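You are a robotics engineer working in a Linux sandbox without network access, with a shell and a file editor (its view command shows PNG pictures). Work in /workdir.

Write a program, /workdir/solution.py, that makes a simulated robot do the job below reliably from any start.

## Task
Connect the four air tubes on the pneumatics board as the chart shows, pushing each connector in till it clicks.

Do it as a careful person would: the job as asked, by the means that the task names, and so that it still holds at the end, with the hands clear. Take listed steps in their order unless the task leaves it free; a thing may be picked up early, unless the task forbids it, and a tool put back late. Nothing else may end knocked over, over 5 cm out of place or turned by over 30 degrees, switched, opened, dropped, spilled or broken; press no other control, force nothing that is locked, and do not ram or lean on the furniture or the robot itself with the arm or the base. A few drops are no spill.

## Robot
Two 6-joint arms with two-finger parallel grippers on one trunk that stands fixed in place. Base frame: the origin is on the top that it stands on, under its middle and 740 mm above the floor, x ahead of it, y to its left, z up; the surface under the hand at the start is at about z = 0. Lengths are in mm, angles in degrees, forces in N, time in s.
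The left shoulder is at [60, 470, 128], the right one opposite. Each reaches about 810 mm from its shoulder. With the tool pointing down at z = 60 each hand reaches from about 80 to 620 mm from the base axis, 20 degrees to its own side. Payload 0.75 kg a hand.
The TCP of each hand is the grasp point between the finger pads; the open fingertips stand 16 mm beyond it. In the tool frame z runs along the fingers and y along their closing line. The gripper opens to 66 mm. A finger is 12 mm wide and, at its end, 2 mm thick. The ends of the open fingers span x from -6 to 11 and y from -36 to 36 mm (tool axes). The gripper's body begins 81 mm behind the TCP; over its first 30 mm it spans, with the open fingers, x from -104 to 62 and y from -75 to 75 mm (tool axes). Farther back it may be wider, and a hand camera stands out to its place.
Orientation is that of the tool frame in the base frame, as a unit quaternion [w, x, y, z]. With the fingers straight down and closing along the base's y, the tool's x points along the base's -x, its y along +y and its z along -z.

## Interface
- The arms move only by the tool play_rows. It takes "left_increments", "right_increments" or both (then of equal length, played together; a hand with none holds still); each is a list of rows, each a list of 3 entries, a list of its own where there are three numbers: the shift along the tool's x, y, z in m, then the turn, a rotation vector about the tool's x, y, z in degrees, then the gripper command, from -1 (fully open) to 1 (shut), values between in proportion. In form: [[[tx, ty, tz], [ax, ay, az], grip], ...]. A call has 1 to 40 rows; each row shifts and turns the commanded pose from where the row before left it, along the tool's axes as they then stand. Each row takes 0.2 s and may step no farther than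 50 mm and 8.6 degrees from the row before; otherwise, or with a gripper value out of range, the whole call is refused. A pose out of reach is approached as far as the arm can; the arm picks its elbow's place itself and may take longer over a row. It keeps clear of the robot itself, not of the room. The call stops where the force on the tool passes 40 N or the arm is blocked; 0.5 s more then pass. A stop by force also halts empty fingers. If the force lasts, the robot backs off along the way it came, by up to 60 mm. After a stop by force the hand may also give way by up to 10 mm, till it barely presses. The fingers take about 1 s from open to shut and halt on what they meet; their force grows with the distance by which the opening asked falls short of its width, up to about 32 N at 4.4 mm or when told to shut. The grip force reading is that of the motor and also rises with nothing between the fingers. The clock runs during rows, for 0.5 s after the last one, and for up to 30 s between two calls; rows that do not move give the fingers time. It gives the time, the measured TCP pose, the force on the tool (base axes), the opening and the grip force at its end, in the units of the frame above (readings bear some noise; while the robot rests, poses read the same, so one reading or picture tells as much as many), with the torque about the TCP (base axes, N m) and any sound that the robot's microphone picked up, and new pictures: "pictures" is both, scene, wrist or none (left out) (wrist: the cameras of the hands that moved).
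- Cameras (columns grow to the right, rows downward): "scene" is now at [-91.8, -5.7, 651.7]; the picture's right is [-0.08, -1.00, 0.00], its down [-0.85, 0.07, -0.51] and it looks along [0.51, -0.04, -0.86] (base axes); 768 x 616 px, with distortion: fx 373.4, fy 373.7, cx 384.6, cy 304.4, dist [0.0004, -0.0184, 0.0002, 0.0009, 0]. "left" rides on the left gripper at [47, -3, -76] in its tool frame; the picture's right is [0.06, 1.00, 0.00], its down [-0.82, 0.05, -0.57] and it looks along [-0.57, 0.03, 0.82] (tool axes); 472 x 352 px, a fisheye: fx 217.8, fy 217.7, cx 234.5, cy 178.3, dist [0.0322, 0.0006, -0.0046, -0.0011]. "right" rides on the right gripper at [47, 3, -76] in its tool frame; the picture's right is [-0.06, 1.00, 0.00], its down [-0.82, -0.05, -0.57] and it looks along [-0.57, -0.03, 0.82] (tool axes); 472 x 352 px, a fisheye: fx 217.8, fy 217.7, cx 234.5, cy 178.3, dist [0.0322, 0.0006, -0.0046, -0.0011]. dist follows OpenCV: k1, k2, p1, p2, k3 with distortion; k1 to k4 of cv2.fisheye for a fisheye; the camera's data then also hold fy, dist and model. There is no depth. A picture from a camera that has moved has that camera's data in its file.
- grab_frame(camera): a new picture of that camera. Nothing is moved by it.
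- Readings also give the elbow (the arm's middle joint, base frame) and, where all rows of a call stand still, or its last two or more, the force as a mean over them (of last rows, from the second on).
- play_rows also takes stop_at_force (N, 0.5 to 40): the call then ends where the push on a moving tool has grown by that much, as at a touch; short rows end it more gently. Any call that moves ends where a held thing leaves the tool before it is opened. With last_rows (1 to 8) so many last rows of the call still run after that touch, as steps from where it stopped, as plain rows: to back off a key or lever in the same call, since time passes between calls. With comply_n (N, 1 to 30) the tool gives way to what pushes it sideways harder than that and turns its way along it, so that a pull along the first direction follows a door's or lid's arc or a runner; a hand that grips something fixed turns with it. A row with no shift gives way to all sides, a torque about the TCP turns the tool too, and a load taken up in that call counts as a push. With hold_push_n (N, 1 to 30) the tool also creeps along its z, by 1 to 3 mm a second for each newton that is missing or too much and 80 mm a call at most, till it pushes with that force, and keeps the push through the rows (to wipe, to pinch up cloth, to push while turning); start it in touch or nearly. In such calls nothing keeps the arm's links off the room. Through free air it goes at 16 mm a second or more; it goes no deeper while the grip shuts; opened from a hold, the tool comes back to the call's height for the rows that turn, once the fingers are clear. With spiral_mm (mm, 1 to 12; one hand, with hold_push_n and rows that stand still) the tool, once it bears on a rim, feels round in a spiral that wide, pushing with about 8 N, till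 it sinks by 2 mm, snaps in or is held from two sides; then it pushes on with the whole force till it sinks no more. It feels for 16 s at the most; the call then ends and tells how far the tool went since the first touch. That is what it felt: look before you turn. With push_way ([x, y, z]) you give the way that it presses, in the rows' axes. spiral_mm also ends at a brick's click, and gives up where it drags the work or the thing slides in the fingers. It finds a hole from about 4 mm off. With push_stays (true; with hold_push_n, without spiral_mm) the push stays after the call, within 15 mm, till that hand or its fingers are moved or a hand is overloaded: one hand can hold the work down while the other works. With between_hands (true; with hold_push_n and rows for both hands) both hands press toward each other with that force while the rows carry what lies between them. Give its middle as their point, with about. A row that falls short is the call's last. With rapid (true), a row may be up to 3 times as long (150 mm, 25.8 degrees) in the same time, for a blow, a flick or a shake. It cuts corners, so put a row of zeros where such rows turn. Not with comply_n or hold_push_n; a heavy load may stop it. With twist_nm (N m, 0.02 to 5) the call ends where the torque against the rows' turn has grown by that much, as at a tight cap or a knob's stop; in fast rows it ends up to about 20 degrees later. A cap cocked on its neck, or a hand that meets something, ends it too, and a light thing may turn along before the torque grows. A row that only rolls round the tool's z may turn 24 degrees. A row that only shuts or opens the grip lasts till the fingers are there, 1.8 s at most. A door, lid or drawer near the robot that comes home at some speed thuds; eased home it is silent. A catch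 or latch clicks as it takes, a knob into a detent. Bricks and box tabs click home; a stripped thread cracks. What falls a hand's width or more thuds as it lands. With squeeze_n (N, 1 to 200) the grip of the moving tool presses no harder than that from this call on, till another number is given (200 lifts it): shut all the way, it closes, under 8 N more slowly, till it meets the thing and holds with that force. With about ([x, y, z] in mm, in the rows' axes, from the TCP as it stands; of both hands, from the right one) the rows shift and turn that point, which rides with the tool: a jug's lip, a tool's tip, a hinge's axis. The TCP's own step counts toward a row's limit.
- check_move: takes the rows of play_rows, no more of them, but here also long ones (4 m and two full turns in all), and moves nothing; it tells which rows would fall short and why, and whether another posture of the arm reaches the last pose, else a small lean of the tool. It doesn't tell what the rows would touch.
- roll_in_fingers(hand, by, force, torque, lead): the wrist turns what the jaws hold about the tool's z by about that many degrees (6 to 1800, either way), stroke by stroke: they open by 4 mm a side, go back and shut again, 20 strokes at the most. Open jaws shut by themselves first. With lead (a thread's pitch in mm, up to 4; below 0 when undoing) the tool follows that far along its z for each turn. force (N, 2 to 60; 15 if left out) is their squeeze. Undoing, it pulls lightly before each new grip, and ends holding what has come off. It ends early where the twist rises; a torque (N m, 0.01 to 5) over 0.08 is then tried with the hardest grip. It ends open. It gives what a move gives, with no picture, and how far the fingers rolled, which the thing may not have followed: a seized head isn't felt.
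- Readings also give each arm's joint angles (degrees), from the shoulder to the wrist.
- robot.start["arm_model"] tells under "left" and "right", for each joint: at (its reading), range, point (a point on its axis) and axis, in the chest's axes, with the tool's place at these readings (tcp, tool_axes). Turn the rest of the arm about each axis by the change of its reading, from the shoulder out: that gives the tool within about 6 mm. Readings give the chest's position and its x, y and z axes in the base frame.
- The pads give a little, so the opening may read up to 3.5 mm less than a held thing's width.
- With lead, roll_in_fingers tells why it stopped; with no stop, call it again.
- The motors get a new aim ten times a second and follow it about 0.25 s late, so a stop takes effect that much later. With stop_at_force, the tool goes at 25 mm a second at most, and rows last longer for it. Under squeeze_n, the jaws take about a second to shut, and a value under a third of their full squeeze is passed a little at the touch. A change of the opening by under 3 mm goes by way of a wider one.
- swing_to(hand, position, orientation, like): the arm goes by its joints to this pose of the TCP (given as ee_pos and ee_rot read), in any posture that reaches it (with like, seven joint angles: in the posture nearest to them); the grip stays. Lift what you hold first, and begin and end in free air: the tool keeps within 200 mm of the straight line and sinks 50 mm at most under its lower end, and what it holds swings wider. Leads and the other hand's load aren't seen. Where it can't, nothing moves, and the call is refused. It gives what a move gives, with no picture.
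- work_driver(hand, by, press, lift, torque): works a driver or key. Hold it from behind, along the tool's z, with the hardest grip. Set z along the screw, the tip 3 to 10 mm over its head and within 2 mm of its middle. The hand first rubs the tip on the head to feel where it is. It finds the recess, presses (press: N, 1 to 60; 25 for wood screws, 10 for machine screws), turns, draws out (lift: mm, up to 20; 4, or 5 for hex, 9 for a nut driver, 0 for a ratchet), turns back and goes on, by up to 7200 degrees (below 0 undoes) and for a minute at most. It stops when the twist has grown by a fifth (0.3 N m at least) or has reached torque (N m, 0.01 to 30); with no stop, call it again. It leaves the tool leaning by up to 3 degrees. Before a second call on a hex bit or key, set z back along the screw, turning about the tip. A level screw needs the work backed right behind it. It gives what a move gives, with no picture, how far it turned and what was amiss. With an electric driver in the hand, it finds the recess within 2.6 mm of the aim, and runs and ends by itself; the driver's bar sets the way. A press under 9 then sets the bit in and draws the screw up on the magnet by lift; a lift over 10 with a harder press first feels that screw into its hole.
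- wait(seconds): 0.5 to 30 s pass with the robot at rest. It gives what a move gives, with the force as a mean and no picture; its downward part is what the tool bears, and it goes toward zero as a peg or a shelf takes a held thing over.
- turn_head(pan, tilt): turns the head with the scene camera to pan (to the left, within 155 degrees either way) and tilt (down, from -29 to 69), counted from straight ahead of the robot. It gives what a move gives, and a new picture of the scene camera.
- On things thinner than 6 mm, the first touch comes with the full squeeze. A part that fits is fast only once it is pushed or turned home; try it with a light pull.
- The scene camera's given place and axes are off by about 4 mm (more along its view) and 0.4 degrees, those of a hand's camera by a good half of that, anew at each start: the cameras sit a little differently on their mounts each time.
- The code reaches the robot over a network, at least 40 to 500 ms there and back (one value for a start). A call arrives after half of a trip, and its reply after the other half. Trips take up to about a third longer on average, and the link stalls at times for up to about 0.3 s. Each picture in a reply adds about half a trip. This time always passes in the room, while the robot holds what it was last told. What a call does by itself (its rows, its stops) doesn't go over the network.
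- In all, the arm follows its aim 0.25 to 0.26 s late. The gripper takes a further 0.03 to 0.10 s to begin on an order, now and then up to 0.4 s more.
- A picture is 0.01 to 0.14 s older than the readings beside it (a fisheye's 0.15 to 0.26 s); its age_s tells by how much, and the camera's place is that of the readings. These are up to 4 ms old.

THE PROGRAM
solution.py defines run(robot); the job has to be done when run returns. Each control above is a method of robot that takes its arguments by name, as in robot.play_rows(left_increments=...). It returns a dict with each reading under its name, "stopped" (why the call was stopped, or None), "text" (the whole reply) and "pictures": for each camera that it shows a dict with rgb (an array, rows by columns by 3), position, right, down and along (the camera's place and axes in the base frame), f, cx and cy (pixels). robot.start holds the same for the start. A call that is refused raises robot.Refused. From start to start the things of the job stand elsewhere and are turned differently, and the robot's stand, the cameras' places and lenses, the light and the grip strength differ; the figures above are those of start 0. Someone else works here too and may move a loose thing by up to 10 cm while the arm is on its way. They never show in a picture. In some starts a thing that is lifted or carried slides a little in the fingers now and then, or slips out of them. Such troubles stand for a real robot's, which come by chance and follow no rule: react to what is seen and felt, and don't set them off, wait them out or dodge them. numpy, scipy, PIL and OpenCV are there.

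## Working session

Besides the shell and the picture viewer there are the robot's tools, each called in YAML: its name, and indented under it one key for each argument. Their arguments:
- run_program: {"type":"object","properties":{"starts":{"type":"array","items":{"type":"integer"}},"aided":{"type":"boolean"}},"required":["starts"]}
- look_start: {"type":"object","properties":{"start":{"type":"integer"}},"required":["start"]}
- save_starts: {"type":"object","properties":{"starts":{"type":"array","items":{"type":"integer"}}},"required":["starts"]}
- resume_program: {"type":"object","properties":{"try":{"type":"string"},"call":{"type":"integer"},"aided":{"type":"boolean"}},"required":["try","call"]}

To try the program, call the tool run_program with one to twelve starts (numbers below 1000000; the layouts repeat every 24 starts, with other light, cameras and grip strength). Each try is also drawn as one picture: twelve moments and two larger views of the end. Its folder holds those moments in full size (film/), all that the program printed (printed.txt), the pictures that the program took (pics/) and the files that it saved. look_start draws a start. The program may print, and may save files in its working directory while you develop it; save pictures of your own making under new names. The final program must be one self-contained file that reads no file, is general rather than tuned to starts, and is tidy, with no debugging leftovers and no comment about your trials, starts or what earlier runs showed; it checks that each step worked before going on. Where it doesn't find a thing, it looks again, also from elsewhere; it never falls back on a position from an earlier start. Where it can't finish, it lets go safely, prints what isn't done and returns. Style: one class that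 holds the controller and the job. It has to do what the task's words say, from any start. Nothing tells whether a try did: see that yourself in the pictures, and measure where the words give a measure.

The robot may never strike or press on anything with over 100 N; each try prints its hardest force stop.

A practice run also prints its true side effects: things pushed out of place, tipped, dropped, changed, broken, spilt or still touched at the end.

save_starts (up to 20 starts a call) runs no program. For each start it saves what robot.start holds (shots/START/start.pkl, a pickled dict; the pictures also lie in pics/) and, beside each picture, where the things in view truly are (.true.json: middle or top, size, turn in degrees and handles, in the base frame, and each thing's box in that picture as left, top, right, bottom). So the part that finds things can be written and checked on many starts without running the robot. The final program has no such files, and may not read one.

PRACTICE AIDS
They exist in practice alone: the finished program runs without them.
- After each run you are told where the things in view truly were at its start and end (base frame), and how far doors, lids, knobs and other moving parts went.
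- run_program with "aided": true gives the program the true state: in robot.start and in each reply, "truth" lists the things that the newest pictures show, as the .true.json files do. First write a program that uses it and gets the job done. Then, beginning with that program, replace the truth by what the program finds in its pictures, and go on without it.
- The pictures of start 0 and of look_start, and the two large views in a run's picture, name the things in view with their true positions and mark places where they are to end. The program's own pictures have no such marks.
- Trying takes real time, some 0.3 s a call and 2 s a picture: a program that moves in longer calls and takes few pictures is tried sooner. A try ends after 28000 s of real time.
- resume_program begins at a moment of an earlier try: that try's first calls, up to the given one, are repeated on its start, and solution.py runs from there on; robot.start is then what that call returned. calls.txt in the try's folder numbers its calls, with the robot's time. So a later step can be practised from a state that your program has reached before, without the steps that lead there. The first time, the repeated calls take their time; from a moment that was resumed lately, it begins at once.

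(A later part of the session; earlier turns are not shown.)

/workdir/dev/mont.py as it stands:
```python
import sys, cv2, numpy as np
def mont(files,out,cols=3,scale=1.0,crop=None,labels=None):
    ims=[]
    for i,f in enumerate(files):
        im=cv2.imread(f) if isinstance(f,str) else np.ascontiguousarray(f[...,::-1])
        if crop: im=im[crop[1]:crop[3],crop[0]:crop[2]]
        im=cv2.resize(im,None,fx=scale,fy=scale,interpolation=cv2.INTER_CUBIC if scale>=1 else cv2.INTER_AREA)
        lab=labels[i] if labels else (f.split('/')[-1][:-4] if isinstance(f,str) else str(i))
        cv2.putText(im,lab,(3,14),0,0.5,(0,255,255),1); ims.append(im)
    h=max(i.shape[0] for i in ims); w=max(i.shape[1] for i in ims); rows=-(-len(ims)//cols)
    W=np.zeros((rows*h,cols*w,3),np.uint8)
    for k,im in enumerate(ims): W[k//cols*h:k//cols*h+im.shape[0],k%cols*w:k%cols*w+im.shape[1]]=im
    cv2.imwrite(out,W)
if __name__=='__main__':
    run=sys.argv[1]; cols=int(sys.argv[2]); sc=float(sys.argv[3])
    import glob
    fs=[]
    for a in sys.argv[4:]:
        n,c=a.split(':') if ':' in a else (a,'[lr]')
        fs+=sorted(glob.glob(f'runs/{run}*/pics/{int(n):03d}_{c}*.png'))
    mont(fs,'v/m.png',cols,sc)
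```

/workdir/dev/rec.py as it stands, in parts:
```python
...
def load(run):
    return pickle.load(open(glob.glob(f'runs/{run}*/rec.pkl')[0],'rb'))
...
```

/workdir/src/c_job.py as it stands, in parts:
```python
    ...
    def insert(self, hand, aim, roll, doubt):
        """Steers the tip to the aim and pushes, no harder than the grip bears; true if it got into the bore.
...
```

View /workdir/runs/037_start1044/film.png

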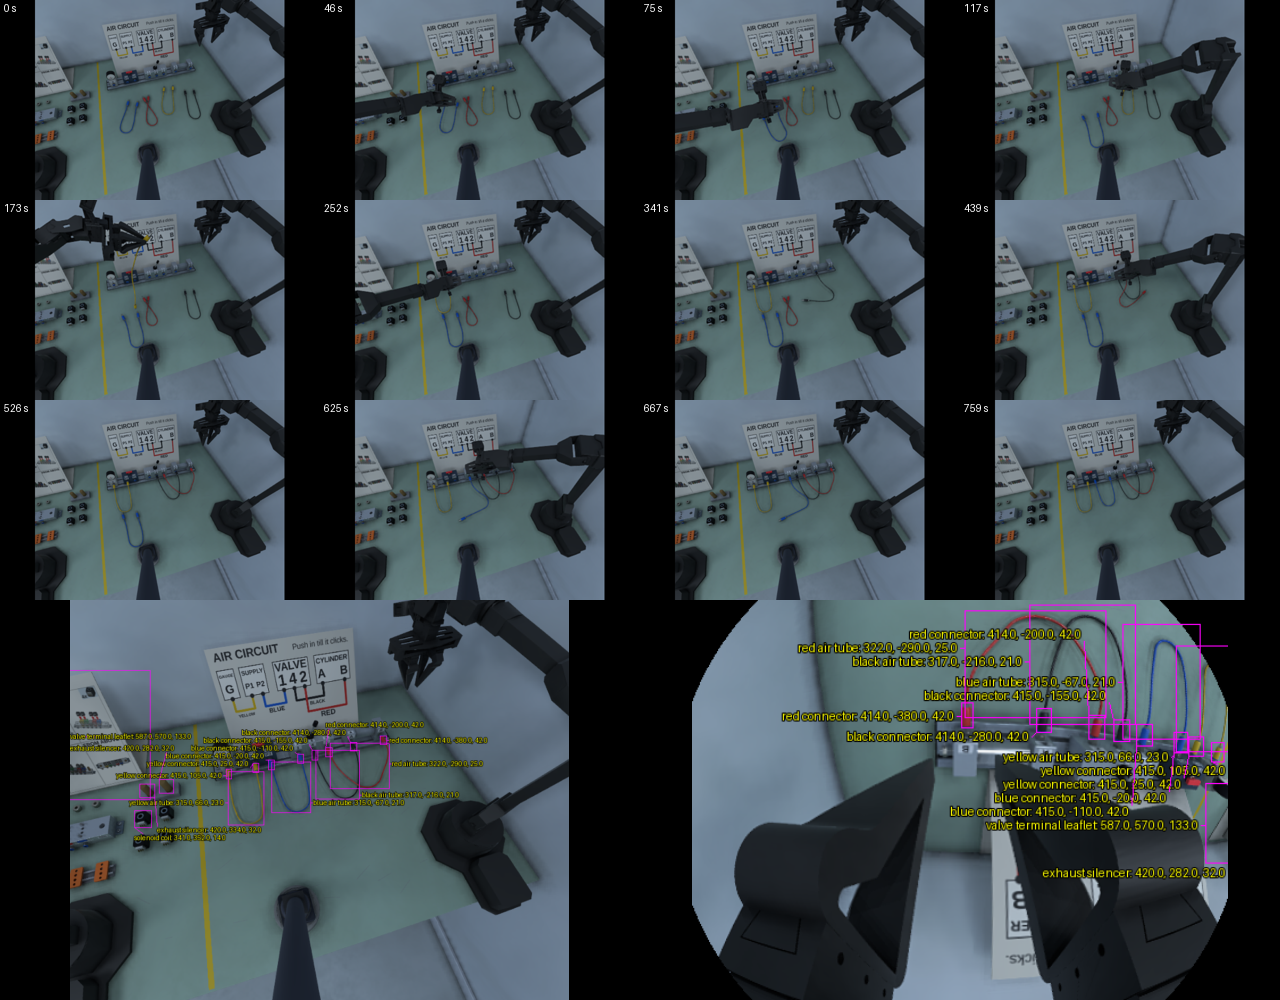

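View /workdir/runs/037_start1048/film.png

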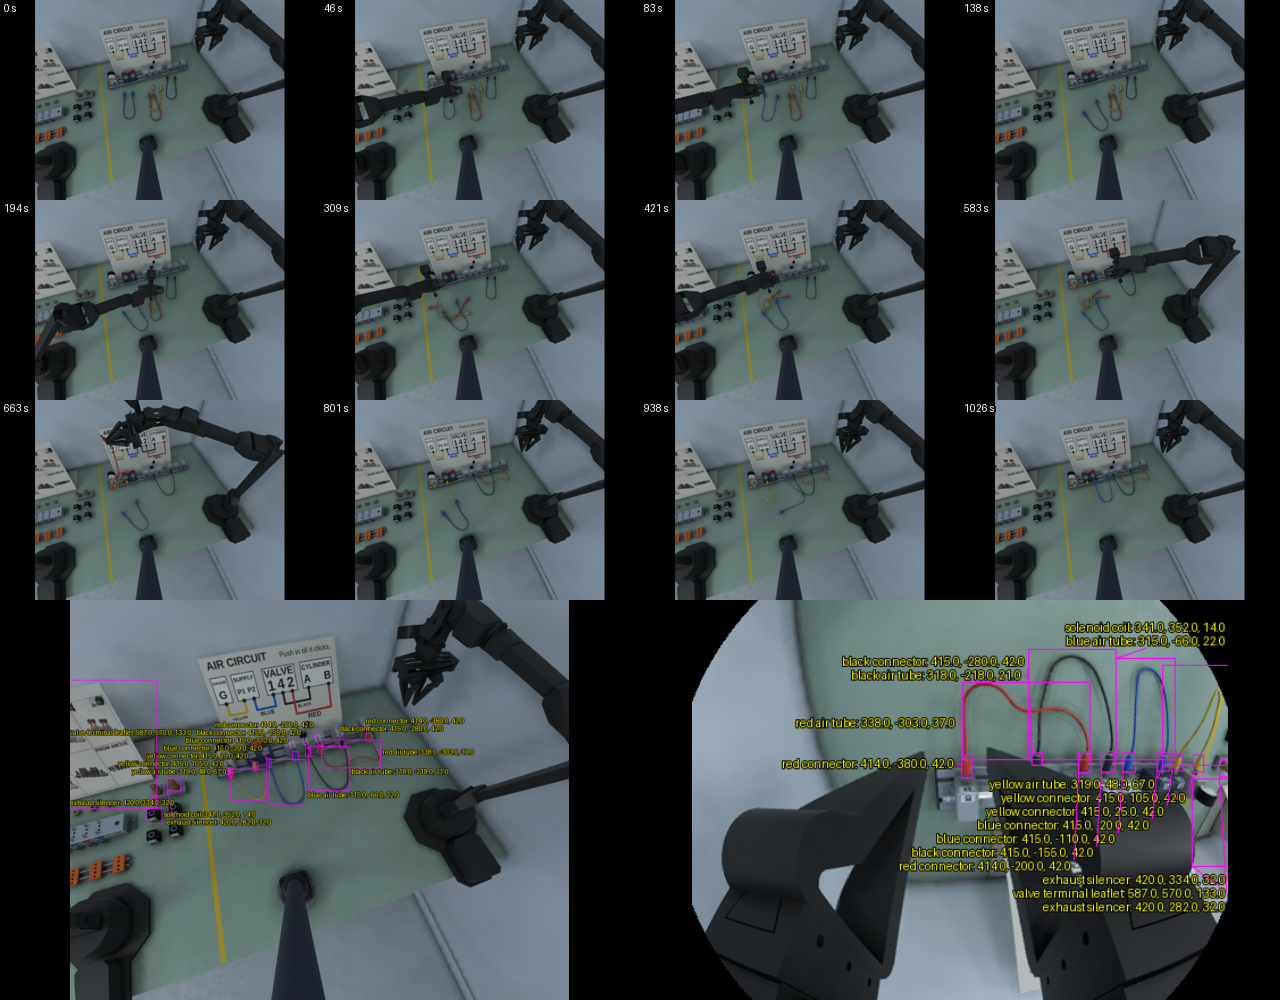

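View /workdir/runs/037_start1054/film.png

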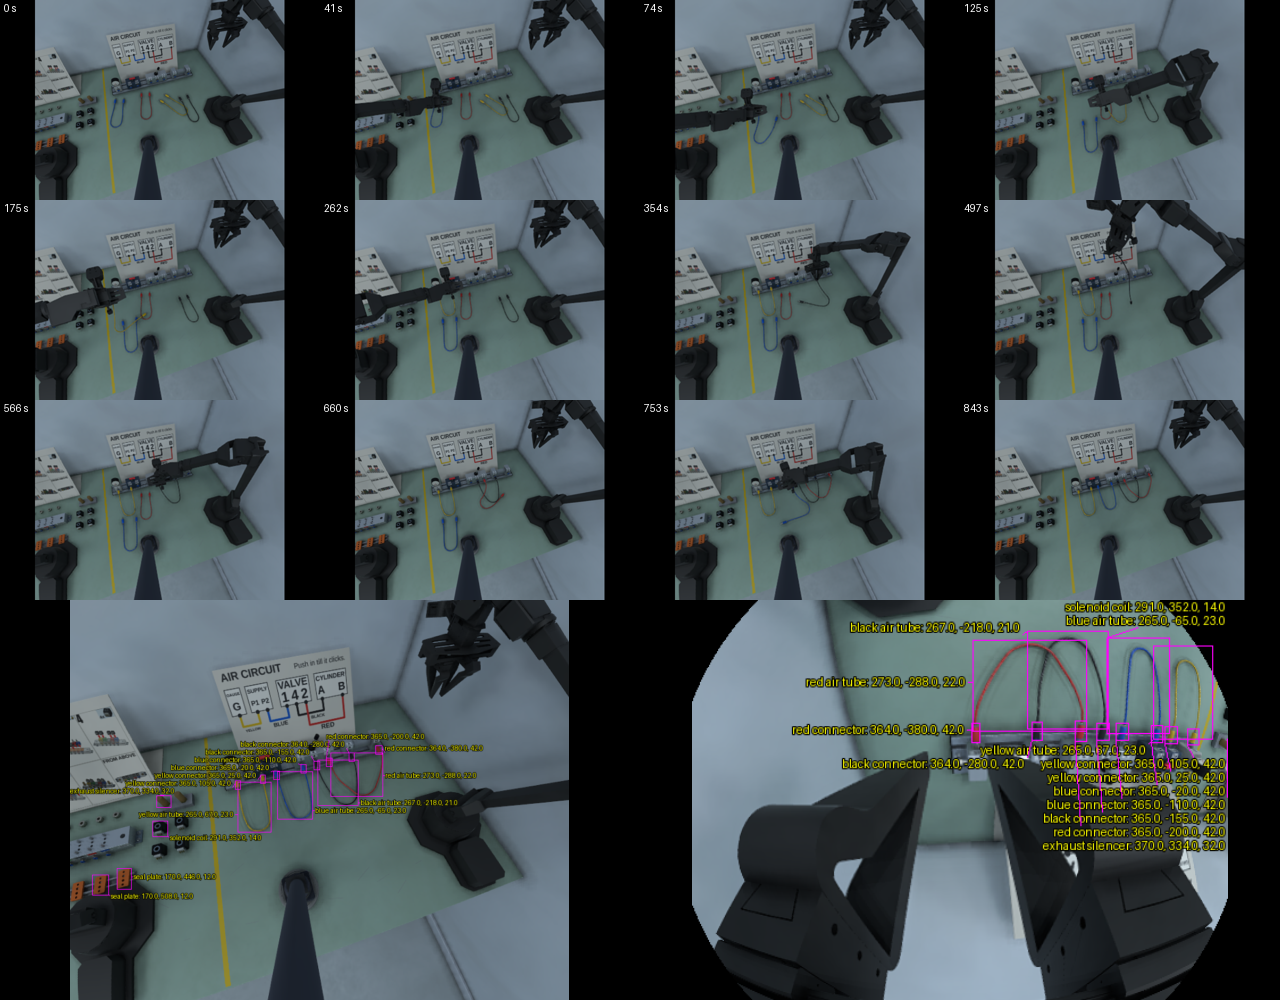

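View /workdir/runs/037_start1047/film.png

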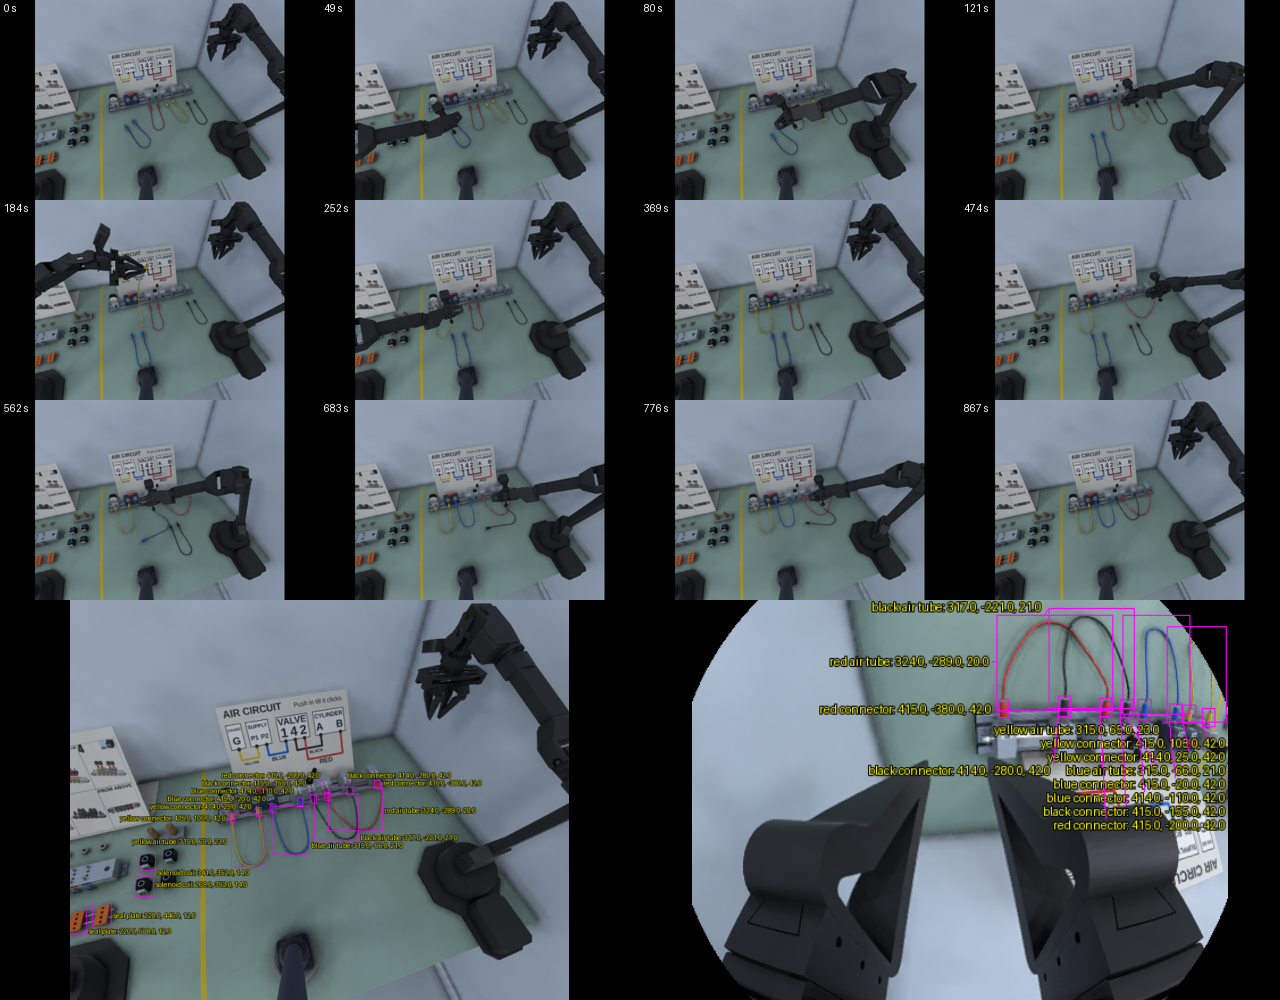

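run_program:
  starts: [1032,1033,1034,1035,1036,1037,1038,1039,1040,1041,1042,1043]

```text
start 1032: the program ran to its end; ended at 760 s after 494 calls; force stops 0; side effects: none; picture: runs/038_start1032/film.png
truly, at the start (base frame, mm): yellow air tube middle [196.0, -210.0, 3.0]; yellow connector middle [296.0, -172.0, 7.0], turned -84.0 degrees; yellow connector middle [302.0, -226.0, 7.0], turned -85.0 degrees; blue air tube middle [252.0, 51.0, 3.0]; blue connector middle [349.0, 95.0, 7.0], turned -80.0 degrees; blue connector middle [358.0, 42.0, 7.0], turned -80.0 degrees; black air tube middle [294.0, -242.0, 3.0]; black connector middle [371.0, -168.0, 7.0], turned -61.0 degrees; black connector middle [397.0, -216.0, 7.0], turned -61.0 degrees; red air tube middle [242.0, -85.0, 3.0]; red connector middle [327.0, -21.0, 7.0], turned -68.0 degrees; red connector middle [348.0, -71.0, 7.0], turned -68.0 degrees; exhaust silencer middle [420.0, 334.0, 32.0], turned -90.0 degrees; valve terminal leaflet middle [587.0, 570.0, 133.0], turned -90.0 degrees; solenoid coil middle [341.0, 352.0, 14.0], turned -90.0 degrees; exhaust silencer middle [420.0, 282.0, 32.0], turned -90.0 degrees
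truly, at the end (base frame, mm): yellow air tube middle [314.0, 64.0, 23.0]; yellow connector middle [415.0, 105.0, 42.0], turned -90.0 degrees; yellow connector middle [414.0, 25.0, 42.0], turned -91.0 degrees; blue air tube middle [315.0, -66.0, 22.0]; blue connector middle [415.0, -20.0, 42.0], turned -90.0 degrees; blue connector middle [415.0, -110.0, 42.0], turned -90.0 degrees; black air tube middle [317.0, -219.0, 21.0]; black connector middle [415.0, -155.0, 42.0], turned -90.0 degrees; black connector middle [414.0, -280.0, 42.0], turned -90.0 degrees; red air tube middle [322.0, -289.0, 25.0]; red connector middle [414.0, -200.0, 42.0], turned -90.0 degrees; red connector middle [415.0, -380.0, 42.0], turned -90.0 degrees; exhaust silencer middle [420.0, 334.0, 32.0], turned -90.0 degrees; valve terminal leaflet middle [587.0, 570.0, 133.0], turned -90.0 degrees; solenoid coil middle [341.0, 352.0, 14.0], turned -90.0 degrees; exhaust silencer middle [420.0, 282.0, 32.0], turned -90.0 degrees
[  65.8 s] blue connector laid down at a better place
[ 114.6 s] blue connector laid down at a better place
[ 161.1 s] yellow connector laid down at a better place
[ 237.1 s] yellow connector clicked into port G
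[ 304.9 s] yellow connector clicked into port P1
[ 377.0 s] black connector clicked into port A
[ 438.3 s] black connector clicked into port 4
[ 514.0 s] red connector clicked into port 2
[ 573.2 s] red connector clicked into port B
[ 645.9 s] blue connector clicked into port 1
[ 685.6 s] the right arm stopped: stopped in row 19 (right hand): the held thing left the tool; the commanded pose is now the measured one
[ 754.5 s] blue connector clicked into port P2
All four tubes are connected.

start 1033: the program ran to its end; ended at 748 s after 532 calls; force stops 0; side effects: none; picture: runs/038_start1033/film.png
truly, at the start (base frame, mm): yellow air tube middle [226.0, -189.0, 3.0]; yellow connector middle [319.0, -137.0, 7.0], turned -76.0 degrees; yellow connector middle [333.0, -190.0, 7.0], turned -76.0 degrees; blue air tube middle [242.0, 148.0, 3.0]; blue connector middle [345.0, 121.0, 7.0], turned -119.0 degrees; blue connector middle [319.0, 74.0, 7.0], turned -119.0 degrees; black air tube middle [286.0, -315.0, 3.0]; black connector middle [391.0, -335.0, 7.0], turned -115.0 degrees; black connector middle [368.0, -384.0, 7.0], turned -115.0 degrees; red air tube middle [217.0, -9.0, 3.0]; red connector middle [323.0, 7.0, 7.0], turned -96.0 degrees; red connector middle [317.0, -47.0, 7.0], turned -96.0 degrees; exhaust silencer middle [420.0, 334.0, 32.0], turned -90.0 degrees; valve terminal leaflet middle [586.0, 570.0, 133.0], turned -90.0 degrees; solenoid coil middle [341.0, 352.0, 14.0], turned -90.0 degrees; exhaust silencer middle [420.0, 282.0, 32.0], turned -90.0 degrees
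truly, at the end (base frame, mm): yellow air tube middle [315.0, 65.0, 23.0]; yellow connector middle [415.0, 105.0, 42.0], turned -89.0 degrees; yellow connector middle [415.0, 25.0, 42.0], turned -90.0 degrees; blue air tube middle [315.0, -66.0, 22.0]; blue connector middle [414.0, -20.0, 42.0], turned -90.0 degrees; blue connector middle [415.0, -110.0, 42.0], turned -90.0 degrees; black air tube middle [317.0, -219.0, 21.0]; black connector middle [414.0, -155.0, 42.0], turned -90.0 degrees; black connector middle [415.0, -280.0, 42.0], turned -90.0 degrees; red air tube middle [322.0, -289.0, 24.0]; red connector middle [414.0, -200.0, 42.0], turned -89.0 degrees; red connector middle [415.0, -380.0, 42.0], turned -91.0 degrees; exhaust silencer middle [420.0, 334.0, 32.0], turned -90.0 degrees; valve terminal leaflet middle [586.0, 570.0, 133.0], turned -90.0 degrees; solenoid coil middle [341.0, 352.0, 14.0], turned -90.0 degrees; exhaust silencer middle [420.0, 282.0, 32.0], turned -90.0 degrees
[  65.8 s] red connector laid down at a better place
[ 119.4 s] blue connector laid down at a better place
[ 162.2 s] blue connector laid down at a better place
[ 203.1 s] yellow connector laid down at a better place
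[ 272.5 s] yellow connector clicked into port G
[ 357.1 s] yellow connector clicked into port P1
[ 425.4 s] black connector clicked into port A
[ 481.2 s] black connector clicked into port 4
[ 552.5 s] red connector clicked into port 2
[ 609.7 s] red connector clicked into port B
[ 680.8 s] blue connector clicked into port 1
[ 743.3 s] blue connector clicked into port P2
All four tubes are connected.

start 1034: the program ran to its end; ended at 892 s after 544 calls; force stops 0; side effects: none; picture: runs/038_start1034/film.png
truly, at the start (base frame, mm): yellow air tube middle [209.0, -195.0, 3.0]; yellow connector middle [299.0, -138.0, 7.0], turned -72.0 degrees; yellow connector middle [315.0, -189.0, 7.0], turned -72.0 degrees; blue air tube middle [157.0, 125.0, 3.0]; blue connector middle [258.0, 90.0, 7.0], turned -124.0 degrees; blue connector middle [228.0, 45.0, 7.0], turned -124.0 degrees; black air tube middle [247.0, -337.0, 3.0]; black connector middle [310.0, -251.0, 7.0], turned -51.0 degrees; black connector middle [344.0, -293.0, 7.0], turned -51.0 degrees; red air tube middle [196.0, -29.0, 3.0]; red connector middle [296.0, 9.0, 7.0], turned -84.0 degrees; red connector middle [302.0, -45.0, 7.0], turned -84.0 degrees; exhaust silencer middle [370.0, 334.0, 32.0], turned -90.0 degrees; solenoid coil middle [291.0, 352.0, 14.0], turned -90.0 degrees; seal plate middle [170.0, 446.0, 12.0], turned -90.0 degrees; seal plate middle [170.0, 508.0, 12.0], turned -90.0 degrees
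truly, at the end (base frame, mm): yellow air tube middle [264.0, 66.0, 24.0]; yellow connector middle [365.0, 105.0, 42.0], turned -90.0 degrees; yellow connector middle [365.0, 25.0, 42.0], turned -89.0 degrees; blue air tube middle [265.0, -66.0, 22.0]; blue connector middle [365.0, -20.0, 42.0], turned -91.0 degrees; blue connector middle [365.0, -110.0, 42.0], turned -90.0 degrees; black air tube middle [267.0, -220.0, 21.0]; black connector middle [365.0, -155.0, 42.0], turned -89.0 degrees; black connector middle [365.0, -280.0, 42.0], turned -90.0 degrees; red air tube middle [272.0, -289.0, 25.0]; red connector middle [364.0, -200.0, 42.0], turned -90.0 degrees; red connector middle [365.0, -380.0, 42.0], turned -90.0 degrees; exhaust silencer middle [370.0, 334.0, 32.0], turned -90.0 degrees; solenoid coil middle [291.0, 352.0, 14.0], turned -90.0 degrees; seal plate middle [170.0, 446.0, 12.0], turned -90.0 degrees; seal plate middle [170.0, 508.0, 12.0], turned -90.0 degrees
[  66.9 s] blue connector laid down at a better place
[ 114.2 s] red connector laid down at a better place
[ 162.2 s] blue connector laid down at a better place
[ 211.0 s] yellow connector laid down at a better place
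[ 298.2 s] yellow connector clicked into port G
[ 370.6 s] yellow connector clicked into port P1
[ 493.2 s] black connector clicked into port A
[ 584.6 s] black connector clicked into port 4
[ 668.3 s] red connector clicked into port 2
[ 732.0 s] red connector clicked into port B
[ 815.1 s] blue connector clicked into port 1
[ 885.7 s] blue connector clicked into port P2
All four tubes are connected.

start 1035: the program ran to its end; ended at 616 s after 446 calls; force stops 0; side effects: none; picture: runs/038_start1035/film.png
truly, at the start (base frame, mm): yellow air tube middle [331.0, -250.0, 3.0]; yellow connector middle [441.0, -247.0, 7.0], turned -112.0 degrees; yellow connector middle [421.0, -297.0, 7.0], turned -112.0 degrees; blue air tube middle [335.0, 18.0, 3.0]; blue connector middle [431.0, 64.0, 7.0], turned -79.0 degrees; blue connector middle [441.0, 11.0, 7.0], turned -79.0 degrees; black air tube middle [191.0, -309.0, 3.0]; black connector middle [282.0, -253.0, 7.0], turned -73.0 degrees; black connector middle [298.0, -304.0, 7.0], turned -73.0 degrees; red air tube middle [313.0, -149.0, 3.0]; red connector middle [396.0, -83.0, 7.0], turned -66.0 degrees; red connector middle [418.0, -132.0, 7.0], turned -66.0 degrees; seal plate middle [270.0, 458.0, 12.0], turned -90.0 degrees; seal plate middle [270.0, 520.0, 12.0], turned -90.0 degrees; seal plate middle [270.0, 396.0, 12.0], turned -90.0 degrees; seal rest middle [270.0, 520.0, 5.0], turned -90.0 degrees
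truly, at the end (base frame, mm): yellow air tube middle [366.0, 2.0, 22.0]; yellow connector middle [465.0, 55.0, 42.0], turned -90.0 degrees; yellow connector middle [465.0, -25.0, 42.0], turned -90.0 degrees; blue air tube middle [365.0, -119.0, 22.0]; blue connector middle [465.0, -70.0, 42.0], turned -90.0 degrees; blue connector middle [464.0, -160.0, 42.0], turned -90.0 degrees; black air tube middle [367.0, -268.0, 21.0]; black connector middle [465.0, -205.0, 42.0], turned -90.0 degrees; black connector middle [464.0, -330.0, 42.0], turned -90.0 degrees; red air tube middle [372.0, -340.0, 23.0]; red connector middle [464.0, -250.0, 42.0], turned -89.0 degrees; red connector middle [464.0, -430.0, 42.0], turned -90.0 degrees; seal plate middle [270.0, 458.0, 12.0], turned -90.0 degrees; seal plate middle [270.0, 520.0, 12.0], turned -90.0 degrees; seal plate middle [270.0, 396.0, 12.0], turned -90.0 degrees; seal rest middle [270.0, 520.0, 5.0], turned -90.0 degrees
[  66.9 s] blue connector laid down at a better place
[ 105.3 s] blue connector laid down at a better place
[ 187.2 s] yellow connector clicked into port P1
[ 248.3 s] yellow connector clicked into port G
[ 313.8 s] black connector clicked into port A
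[ 367.7 s] black connector clicked into port 4
[ 435.3 s] red connector clicked into port 2
[ 487.3 s] red connector clicked into port B
[ 552.9 s] blue connector clicked into port 1
[ 611.3 s] blue connector clicked into port P2
All four tubes are connected.

start 1036: the program ran to its end; ended at 722 s after 534 calls; force stops 0; side effects: none; picture: runs/038_start1036/film.png
truly, at the start (base frame, mm): yellow air tube middle [143.0, -118.0, 3.0]; yellow connector middle [240.0, -72.0, 7.0], turned -79.0 degrees; yellow connector middle [250.0, -125.0, 7.0], turned -79.0 degrees; blue air tube middle [173.0, 78.0, 4.0]; blue connector middle [277.0, 93.0, 7.0], turned -97.0 degrees; blue connector middle [274.0, 37.0, 6.0], turned -100.0 degrees; black air tube middle [192.0, -264.0, 3.0]; black connector middle [277.0, -199.0, 7.0], turned -67.0 degrees; black connector middle [298.0, -249.0, 7.0], turned -67.0 degrees; red air tube middle [232.0, 26.0, 3.0]; red connector middle [337.0, 32.0, 7.0], turned -103.0 degrees; red connector middle [330.0, -22.0, 7.0], turned -101.0 degrees; exhaust silencer middle [370.0, 334.0, 32.0], turned -90.0 degrees; solenoid coil middle [291.0, 352.0, 14.0], turned -90.0 degrees; seal plate middle [170.0, 446.0, 12.0], turned -90.0 degrees; seal plate middle [170.0, 508.0, 12.0], turned -90.0 degrees
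truly, at the end (base frame, mm): yellow air tube middle [265.0, 68.0, 22.0]; yellow connector middle [365.0, 105.0, 42.0], turned -90.0 degrees; yellow connector middle [365.0, 25.0, 42.0], turned -91.0 degrees; blue air tube middle [265.0, -67.0, 20.0]; blue connector middle [365.0, -20.0, 42.0], turned -91.0 degrees; blue connector middle [365.0, -110.0, 42.0], turned -91.0 degrees; black air tube middle [267.0, -218.0, 21.0]; black connector middle [365.0, -155.0, 42.0], turned -90.0 degrees; black connector middle [365.0, -280.0, 42.0], turned -90.0 degrees; red air tube middle [272.0, -289.0, 25.0]; red connector middle [365.0, -200.0, 42.0], turned -90.0 degrees; red connector middle [365.0, -380.0, 42.0], turned -90.0 degrees; exhaust silencer middle [370.0, 334.0, 32.0], turned -90.0 degrees; solenoid coil middle [291.0, 352.0, 14.0], turned -90.0 degrees; seal plate middle [170.0, 446.0, 12.0], turned -90.0 degrees; seal plate middle [170.0, 508.0, 12.0], turned -90.0 degrees
[ 123.7 s] black connector clicked into port A
[ 179.8 s] black connector clicked into port 4
[ 265.0 s] red connector clicked into port 2
[ 320.1 s] red connector clicked into port B
[ 373.6 s] blue connector laid down at a better place
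[ 426.5 s] blue connector laid down at a better place
[ 496.1 s] yellow connector clicked into port G
[ 575.6 s] yellow connector clicked into port P1
[ 645.0 s] blue connector clicked into port 1
[ 717.1 s] blue connector clicked into port P2
All four tubes are connected.

start 1037: the program ran to its end; ended at 888 s after 551 calls; force stops 0; side effects: none; picture: runs/038_start1037/film.png
truly, at the start (base frame, mm): yellow air tube middle [282.0, -159.0, 3.0]; yellow connector middle [382.0, -197.0, 7.0], turned -126.0 degrees; yellow connector middle [350.0, -241.0, 7.0], turned -126.0 degrees; blue air tube middle [263.0, 111.0, 3.0]; blue connector middle [369.0, 121.0, 7.0], turned -99.0 degrees; blue connector middle [360.0, 68.0, 7.0], turned -99.0 degrees; black air tube middle [276.0, -341.0, 3.0]; black connector middle [378.0, -311.0, 7.0], turned -88.0 degrees; black connector middle [379.0, -365.0, 7.0], turned -88.0 degrees; red air tube middle [275.0, -24.0, 3.0]; red connector middle [370.0, 24.0, 7.0], turned -78.0 degrees; red connector middle [382.0, -28.0, 7.0], turned -78.0 degrees; exhaust silencer middle [420.0, 334.0, 32.0], turned -90.0 degrees; valve terminal leaflet middle [586.0, 570.0, 133.0], turned -90.0 degrees; solenoid coil middle [341.0, 352.0, 14.0], turned -90.0 degrees; exhaust silencer middle [420.0, 282.0, 32.0], turned -90.0 degrees
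truly, at the end (base frame, mm): yellow air tube middle [314.0, 66.0, 23.0]; yellow connector middle [415.0, 105.0, 42.0], turned -90.0 degrees; yellow connector middle [415.0, 25.0, 42.0], turned -89.0 degrees; blue air tube middle [315.0, -64.0, 22.0]; blue connector middle [415.0, -20.0, 42.0], turned -90.0 degrees; blue connector middle [415.0, -110.0, 42.0], turned -90.0 degrees; black air tube middle [316.0, -219.0, 21.0]; black connector middle [414.0, -155.0, 42.0], turned -90.0 degrees; black connector middle [414.0, -280.0, 42.0], turned -90.0 degrees; red air tube middle [322.0, -289.0, 24.0]; red connector middle [414.0, -200.0, 42.0], turned -89.0 degrees; red connector middle [414.0, -380.0, 42.0], turned -89.0 degrees; exhaust silencer middle [420.0, 334.0, 32.0], turned -90.0 degrees; valve terminal leaflet middle [586.0, 570.0, 133.0], turned -90.0 degrees; solenoid coil middle [341.0, 352.0, 14.0], turned -90.0 degrees; exhaust silencer middle [420.0, 282.0, 32.0], turned -90.0 degrees
[  71.7 s] blue connector laid down at a better place
[ 121.2 s] red connector laid down at a better place
[ 168.0 s] blue connector laid down at a better place
[ 215.8 s] yellow connector laid down at a better place
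[ 295.3 s] yellow connector clicked into port G
[ 370.0 s] yellow connector clicked into port P1
[ 494.1 s] black connector clicked into port A
[ 559.9 s] black connector clicked into port 4
[ 654.7 s] red connector clicked into port 2
[ 717.3 s] red connector clicked into port B
[ 810.3 s] blue connector clicked into port 1
[ 881.7 s] blue connector clicked into port P2
All four tubes are connected.

start 1038: the program ran to its end; ended at 791 s after 487 calls; force stops 0; side effects: none; picture: runs/038_start1038/film.png
truly, at the start (base frame, mm): yellow air tube middle [273.0, -112.0, 3.0]; yellow connector middle [374.0, -139.0, 7.0], turned -119.0 degrees; yellow connector middle [349.0, -188.0, 7.0], turned -120.0 degrees; blue air tube middle [225.0, 38.0, 3.0]; blue connector middle [301.0, 112.0, 7.0], turned -60.0 degrees; blue connector middle [328.0, 66.0, 7.0], turned -60.0 degrees; black air tube middle [197.0, -248.0, 3.0]; black connector middle [298.0, -281.0, 7.0], turned -123.0 degrees; black connector middle [269.0, -326.0, 7.0], turned -123.0 degrees; red air tube middle [227.0, -43.0, 4.0]; red connector middle [333.0, -6.0, 7.0], turned -82.0 degrees; red connector middle [326.0, -61.0, 7.0], turned -86.0 degrees; seal plate middle [220.0, 446.0, 12.0], turned -90.0 degrees; seal plate middle [220.0, 508.0, 12.0], turned -90.0 degrees; solenoid coil middle [269.0, 352.0, 14.0], turned -90.0 degrees; solenoid coil middle [341.0, 352.0, 14.0], turned -90.0 degrees
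truly, at the end (base frame, mm): yellow air tube middle [315.0, 67.0, 23.0]; yellow connector middle [415.0, 105.0, 42.0], turned -90.0 degrees; yellow connector middle [415.0, 25.0, 42.0], turned -91.0 degrees; blue air tube middle [315.0, -66.0, 22.0]; blue connector middle [415.0, -20.0, 42.0], turned -90.0 degrees; blue connector middle [415.0, -110.0, 42.0], turned -90.0 degrees; black air tube middle [316.0, -218.0, 22.0]; black connector middle [415.0, -155.0, 42.0], turned -89.0 degrees; black connector middle [414.0, -280.0, 42.0], turned -90.0 degrees; red air tube middle [321.0, -289.0, 25.0]; red connector middle [415.0, -200.0, 42.0], turned -89.0 degrees; red connector middle [414.0, -380.0, 42.0], turned -91.0 degrees; seal plate middle [220.0, 446.0, 12.0], turned -90.0 degrees; seal plate middle [220.0, 508.0, 12.0], turned -90.0 degrees; solenoid coil middle [269.0, 352.0, 14.0], turned -90.0 degrees; solenoid coil middle [341.0, 352.0, 14.0], turned -90.0 degrees
[  73.7 s] blue connector laid down at a better place
[ 119.0 s] blue connector laid down at a better place
[ 166.2 s] yellow connector laid down at a better place
[ 251.8 s] yellow connector clicked into port P1
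[ 322.5 s] yellow connector clicked into port G
[ 421.8 s] black connector clicked into port A
[ 489.6 s] black connector clicked into port 4
[ 572.3 s] red connector clicked into port 2
[ 634.9 s] red connector clicked into port B
[ 715.8 s] blue connector clicked into port 1
[ 785.3 s] blue connector clicked into port P2
All four tubes are connected.

start 1039: the program ran to its end; ended at 950 s after 709 calls; force stops 0; side effects: none; picture: runs/038_start1039/film.png
truly, at the start (base frame, mm): yellow air tube middle [305.0, -208.0, 3.0]; yellow connector middle [395.0, -162.0, 7.0], turned -78.0 degrees; yellow connector middle [405.0, -215.0, 7.0], turned -78.0 degrees; blue air tube middle [220.0, 65.0, 3.0]; blue connector middle [316.0, 110.0, 7.0], turned -79.0 degrees; blue connector middle [326.0, 57.0, 7.0], turned -79.0 degrees; black air tube middle [133.0, -243.0, 3.0]; black connector middle [235.0, -214.0, 7.0], turned -89.0 degrees; black connector middle [237.0, -267.0, 7.0], turned -89.0 degrees; red air tube middle [258.0, -91.0, 3.0]; red connector middle [363.0, -74.0, 7.0], turned -95.0 degrees; red connector middle [359.0, -127.0, 7.0], turned -95.0 degrees; seal plate middle [220.0, 446.0, 12.0], turned -90.0 degrees; seal plate middle [220.0, 508.0, 12.0], turned -90.0 degrees; solenoid coil middle [269.0, 352.0, 14.0], turned -90.0 degrees; solenoid coil middle [341.0, 352.0, 14.0], turned -90.0 degrees
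truly, at the end (base frame, mm): yellow air tube middle [320.0, 65.0, 22.0]; yellow connector middle [414.0, 105.0, 42.0], turned -90.0 degrees; yellow connector middle [415.0, 25.0, 42.0], turned -90.0 degrees; blue air tube middle [315.0, -67.0, 21.0]; blue connector middle [415.0, -20.0, 42.0], turned -90.0 degrees; blue connector middle [415.0, -110.0, 42.0], turned -90.0 degrees; black air tube middle [317.0, -219.0, 21.0]; black connector middle [415.0, -155.0, 42.0], turned -90.0 degrees; black connector middle [414.0, -280.0, 42.0], turned -90.0 degrees; red air tube middle [323.0, -292.0, 21.0]; red connector middle [414.0, -200.0, 42.0], turned -89.0 degrees; red connector middle [415.0, -380.0, 42.0], turned -90.0 degrees; seal plate middle [220.0, 446.0, 12.0], turned -90.0 degrees; seal plate middle [220.0, 508.0, 12.0], turned -90.0 degrees; solenoid coil middle [269.0, 352.0, 14.0], turned -90.0 degrees; solenoid coil middle [341.0, 352.0, 14.0], turned -90.0 degrees
[  65.8 s] blue connector laid down at a better place
[ 106.0 s] blue connector laid down at a better place
[ 148.2 s] yellow connector laid down at a better place
[ 219.1 s] yellow connector clicked into port G
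[ 300.0 s] yellow connector clicked into port P1
[ 369.0 s] red connector clicked into port B
[ 445.6 s] red connector clicked into port 2
[ 518.1 s] blue connector clicked into port 1
[ 592.8 s] blue connector clicked into port P2
[ 802.0 s] the connector did not go into port A
[ 886.5 s] black connector clicked into port A
[ 944.7 s] black connector clicked into port 4
All four tubes are connected.

start 1040: the program ran to its end; ended at 707 s after 510 calls; force stops 0; side effects: none; picture: runs/038_start1040/film.png
truly, at the start (base frame, mm): yellow air tube middle [204.0, -124.0, 4.0]; yellow connector middle [310.0, -137.0, 7.0], turned -110.0 degrees; yellow connector middle [290.0, -187.0, 7.0], turned -112.0 degrees; blue air tube middle [244.0, 73.0, 3.0]; blue connector middle [345.0, 108.0, 7.0], turned -86.0 degrees; blue connector middle [349.0, 54.0, 7.0], turned -86.0 degrees; black air tube middle [203.0, -295.0, 3.0]; black connector middle [309.0, -282.0, 7.0], turned -98.0 degrees; black connector middle [301.0, -335.0, 7.0], turned -98.0 degrees; red air tube middle [268.0, -81.0, 3.0]; red connector middle [344.0, -6.0, 7.0], turned -60.0 degrees; red connector middle [371.0, -53.0, 7.0], turned -60.0 degrees; seal plate middle [220.0, 446.0, 12.0], turned -90.0 degrees; seal plate middle [220.0, 508.0, 12.0], turned -90.0 degrees; solenoid coil middle [269.0, 352.0, 14.0], turned -90.0 degrees; solenoid coil middle [341.0, 352.0, 14.0], turned -90.0 degrees
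truly, at the end (base frame, mm): yellow air tube middle [314.0, 65.0, 23.0]; yellow connector middle [414.0, 105.0, 42.0], turned -90.0 degrees; yellow connector middle [415.0, 25.0, 42.0], turned -90.0 degrees; blue air tube middle [314.0, -68.0, 22.0]; blue connector middle [414.0, -20.0, 42.0], turned -91.0 degrees; blue connector middle [415.0, -110.0, 42.0], turned -91.0 degrees; black air tube middle [317.0, -217.0, 21.0]; black connector middle [415.0, -155.0, 42.0], turned -91.0 degrees; black connector middle [414.0, -280.0, 42.0], turned -90.0 degrees; red air tube middle [322.0, -289.0, 24.0]; red connector middle [414.0, -200.0, 42.0], turned -90.0 degrees; red connector middle [415.0, -380.0, 42.0], turned -91.0 degrees; seal plate middle [220.0, 446.0, 12.0], turned -90.0 degrees; seal plate middle [220.0, 508.0, 12.0], turned -90.0 degrees; solenoid coil middle [269.0, 352.0, 14.0], turned -90.0 degrees; solenoid coil middle [341.0, 352.0, 14.0], turned -90.0 degrees
[  62.8 s] blue connector laid down at a better place
[ 102.2 s] blue connector laid down at a better place
[ 141.8 s] yellow connector laid down at a better place
[ 208.6 s] yellow connector clicked into port G
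[ 268.1 s] yellow connector clicked into port P1
[ 376.2 s] black connector clicked into port A
[ 439.6 s] black connector clicked into port 4
[ 506.7 s] red connector clicked into port 2
[ 562.5 s] red connector clicked into port B
[ 644.3 s] blue connector clicked into port 1
[ 701.5 s] blue connector clicked into port P2
All four tubes are connected.

start 1041: the program ran to its end; ended at 637 s after 457 calls; force stops 0; side effects: none; picture: runs/038_start1041/film.png
truly, at the start (base frame, mm): yellow air tube middle [280.0, -254.0, 3.0]; yellow connector middle [374.0, -203.0, 7.0], turned -76.0 degrees; yellow connector middle [387.0, -255.0, 7.0], turned -76.0 degrees; blue air tube middle [246.0, 14.0, 3.0]; blue connector middle [338.0, 68.0, 7.0], turned -75.0 degrees; blue connector middle [353.0, 17.0, 7.0], turned -73.0 degrees; black air tube middle [270.0, -372.0, 3.0]; black connector middle [371.0, -336.0, 7.0], turned -85.0 degrees; black connector middle [375.0, -389.0, 7.0], turned -85.0 degrees; red air tube middle [244.0, -90.0, 3.0]; red connector middle [337.0, -60.0, 7.0], turned -87.0 degrees; red connector middle [356.0, -96.0, 7.0], turned -83.0 degrees; exhaust silencer middle [420.0, 334.0, 32.0], turned -90.0 degrees; valve terminal leaflet middle [586.0, 570.0, 133.0], turned -90.0 degrees; solenoid coil middle [341.0, 352.0, 14.0], turned -90.0 degrees; exhaust silencer middle [420.0, 282.0, 32.0], turned -90.0 degrees
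truly, at the end (base frame, mm): yellow air tube middle [315.0, 66.0, 22.0]; yellow connector middle [415.0, 105.0, 42.0], turned -89.0 degrees; yellow connector middle [415.0, 25.0, 42.0], turned -91.0 degrees; blue air tube middle [315.0, -66.0, 22.0]; blue connector middle [415.0, -20.0, 42.0], turned -90.0 degrees; blue connector middle [414.0, -110.0, 42.0], turned -90.0 degrees; black air tube middle [317.0, -218.0, 22.0]; black connector middle [414.0, -155.0, 42.0], turned -89.0 degrees; black connector middle [415.0, -280.0, 42.0], turned -90.0 degrees; red air tube middle [322.0, -289.0, 24.0]; red connector middle [414.0, -200.0, 42.0], turned -90.0 degrees; red connector middle [415.0, -380.0, 42.0], turned -90.0 degrees; exhaust silencer middle [420.0, 334.0, 32.0], turned -90.0 degrees; valve terminal leaflet middle [586.0, 570.0, 133.0], turned -90.0 degrees; solenoid coil middle [341.0, 352.0, 14.0], turned -90.0 degrees; exhaust silencer middle [420.0, 282.0, 32.0], turned -90.0 degrees
[  63.5 s] blue connector laid down at a better place
[ 104.1 s] yellow connector laid down at a better place
[ 174.2 s] yellow connector clicked into port G
[ 233.7 s] yellow connector clicked into port P1
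[ 335.0 s] black connector clicked into port A
[ 387.8 s] black connector clicked into port 4
[ 454.0 s] red connector clicked into port 2
[ 507.2 s] red connector clicked into port B
[ 573.2 s] blue connector clicked into port 1
[ 631.6 s] blue connector clicked into port P2
All four tubes are connected.

start 1042: the program ran to its end; ended at 591 s after 427 calls; force stops 0; side effects: none; picture: runs/038_start1042/film.png
truly, at the start (base frame, mm): yellow air tube middle [270.0, -290.0, 3.0]; yellow connector middle [362.0, -236.0, 7.0], turned -74.0 degrees; yellow connector middle [377.0, -287.0, 7.0], turned -74.0 degrees; blue air tube middle [154.0, -92.0, 3.0]; blue connector middle [254.0, -55.0, 7.0], turned -85.0 degrees; blue connector middle [259.0, -109.0, 7.0], turned -85.0 degrees; black air tube middle [308.0, -497.0, 3.0]; black connector middle [374.0, -413.0, 7.0], turned -53.0 degrees; black connector middle [407.0, -456.0, 7.0], turned -53.0 degrees; red air tube middle [285.0, -22.0, 3.0]; red connector middle [389.0, -42.0, 7.0], turned -116.0 degrees; red connector middle [366.0, -91.0, 7.0], turned -116.0 degrees; valve terminal leaflet middle [587.0, 520.0, 133.0], turned -90.0 degrees; exhaust silencer middle [420.0, 284.0, 32.0], turned -90.0 degrees; solenoid coil middle [341.0, 302.0, 14.0], turned -90.0 degrees; seal plate middle [220.0, 458.0, 12.0], turned -90.0 degrees
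truly, at the end (base frame, mm): yellow air tube middle [314.0, 16.0, 23.0]; yellow connector middle [415.0, 55.0, 42.0], turned -90.0 degrees; yellow connector middle [414.0, -25.0, 42.0], turned -90.0 degrees; blue air tube middle [315.0, -117.0, 22.0]; blue connector middle [414.0, -70.0, 42.0], turned -90.0 degrees; blue connector middle [415.0, -160.0, 42.0], turned -90.0 degrees; black air tube middle [317.0, -266.0, 21.0]; black connector middle [414.0, -205.0, 42.0], turned -90.0 degrees; black connector middle [414.0, -330.0, 42.0], turned -90.0 degrees; red air tube middle [322.0, -338.0, 24.0]; red connector middle [415.0, -250.0, 42.0], turned -90.0 degrees; red connector middle [414.0, -430.0, 42.0], turned -91.0 degrees; valve terminal leaflet middle [587.0, 520.0, 133.0], turned -90.0 degrees; exhaust silencer middle [420.0, 284.0, 32.0], turned -90.0 degrees; solenoid coil middle [341.0, 302.0, 14.0], turned -90.0 degrees; seal plate middle [220.0, 458.0, 12.0], turned -90.0 degrees
[  65.9 s] red connector laid down at a better place
[ 139.8 s] yellow connector clicked into port P1
[ 203.1 s] yellow connector clicked into port G
[ 212.2 s] the black connector is not where it was seen
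[ 281.1 s] black connector clicked into port 4
[ 335.2 s] black connector clicked into port A
[ 406.5 s] red connector clicked into port 2
[ 462.7 s] red connector clicked into port B
[ 529.5 s] blue connector clicked into port 1
[ 586.8 s] blue connector clicked into port P2
All four tubes are connected.

start 1043: the program ran to its end; ended at 738 s after 491 calls; force stops 0; side effects: none; picture: runs/038_start1043/film.png
truly, at the start (base frame, mm): yellow air tube middle [212.0, -203.0, 3.0]; yellow connector middle [302.0, -146.0, 7.0], turned -72.0 degrees; yellow connector middle [319.0, -197.0, 7.0], turned -72.0 degrees; blue air tube middle [168.0, 66.0, 3.0]; blue connector middle [272.0, 40.0, 7.0], turned -119.0 degrees; blue connector middle [246.0, -8.0, 7.0], turned -119.0 degrees; black air tube middle [244.0, -291.0, 3.0]; black connector middle [345.0, -257.0, 7.0], turned -86.0 degrees; black connector middle [349.0, -310.0, 7.0], turned -86.0 degrees; red air tube middle [304.0, -15.0, 3.0]; red connector middle [392.0, 52.0, 7.0], turned -89.0 degrees; red connector middle [393.0, -2.0, 7.0], turned -89.0 degrees; exhaust silencer middle [420.0, 334.0, 32.0], turned -90.0 degrees; valve terminal leaflet middle [587.0, 570.0, 133.0], turned -90.0 degrees; solenoid coil middle [341.0, 352.0, 14.0], turned -90.0 degrees; exhaust silencer middle [420.0, 282.0, 32.0], turned -90.0 degrees
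truly, at the end (base frame, mm): yellow air tube middle [315.0, 65.0, 22.0]; yellow connector middle [415.0, 105.0, 42.0], turned -90.0 degrees; yellow connector middle [415.0, 25.0, 42.0], turned -90.0 degrees; blue air tube middle [315.0, -67.0, 21.0]; blue connector middle [415.0, -20.0, 42.0], turned -91.0 degrees; blue connector middle [415.0, -110.0, 42.0], turned -90.0 degrees; black air tube middle [317.0, -219.0, 20.0]; black connector middle [414.0, -155.0, 42.0], turned -90.0 degrees; black connector middle [415.0, -280.0, 42.0], turned -90.0 degrees; red air tube middle [325.0, -302.0, 23.0]; red connector middle [414.0, -200.0, 42.0], turned -90.0 degrees; red connector middle [415.0, -380.0, 42.0], turned -91.0 degrees; exhaust silencer middle [420.0, 334.0, 32.0], turned -90.0 degrees; valve terminal leaflet middle [587.0, 570.0, 133.0], turned -90.0 degrees; solenoid coil middle [341.0, 352.0, 14.0], turned -90.0 degrees; exhaust silencer middle [420.0, 282.0, 32.0], turned -90.0 degrees
[  66.3 s] blue connector laid down at a better place
[ 113.6 s] red connector laid down at a better place
[ 192.1 s] yellow connector clicked into port P1
[ 259.9 s] yellow connector clicked into port G
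[ 371.8 s] black connector clicked into port A
[ 429.6 s] black connector clicked into port 4
[ 504.8 s] red connector clicked into port 2
[ 566.5 s] red connector clicked into port B
[ 654.1 s] blue connector clicked into port 1
[ 732.3 s] blue connector clicked into port P2
All four tubes are connected.
```

```bash
cd /workdir && python - <<'E'
import glob,cv2,sys,json,numpy as np
sys.path.insert(0,'dev')
from mont import mont
fs=sorted(glob.glob('runs/038_start1039/pics/*.png'),key=lambda f:int(f.split('/')[-1].split('_')[0]))
names=[f.split('/')[-1][:-4] for f in fs]
sc=[i for i,n in enumerate(names) if 'scene' in n]
gaps=[(b-a,a,b) for a,b in zip(sc,sc[1:])]; g,a,b=max(gaps); print(names[a:b+1])
sel=fs[a+5:b][:12]
mont(sel,'v/m.png',6,1.9,(175,100,295,290))
for f in sel[:2]: print(json.load(open(f[:-4]+'.json'))['along'])
E
```

```text
['460_scene', '461_right', '462_right', '472_right', '474_right', '480_right', '481_right', '496_right', '499_right', '500_right', '517_right', '520_right', '521_right', '537_right', '540_right', '541_right', '559_right', '562_right', '563_right', '580_right', '583_right', '585_right', '602_right', '605_right', '606_right', '622_right', '626_right', '627_right', '644_right', '647_right', '662_scene']
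[0.4794, 0.1301, -0.8679]
[0.5652, 0.1175, -0.8165]
```

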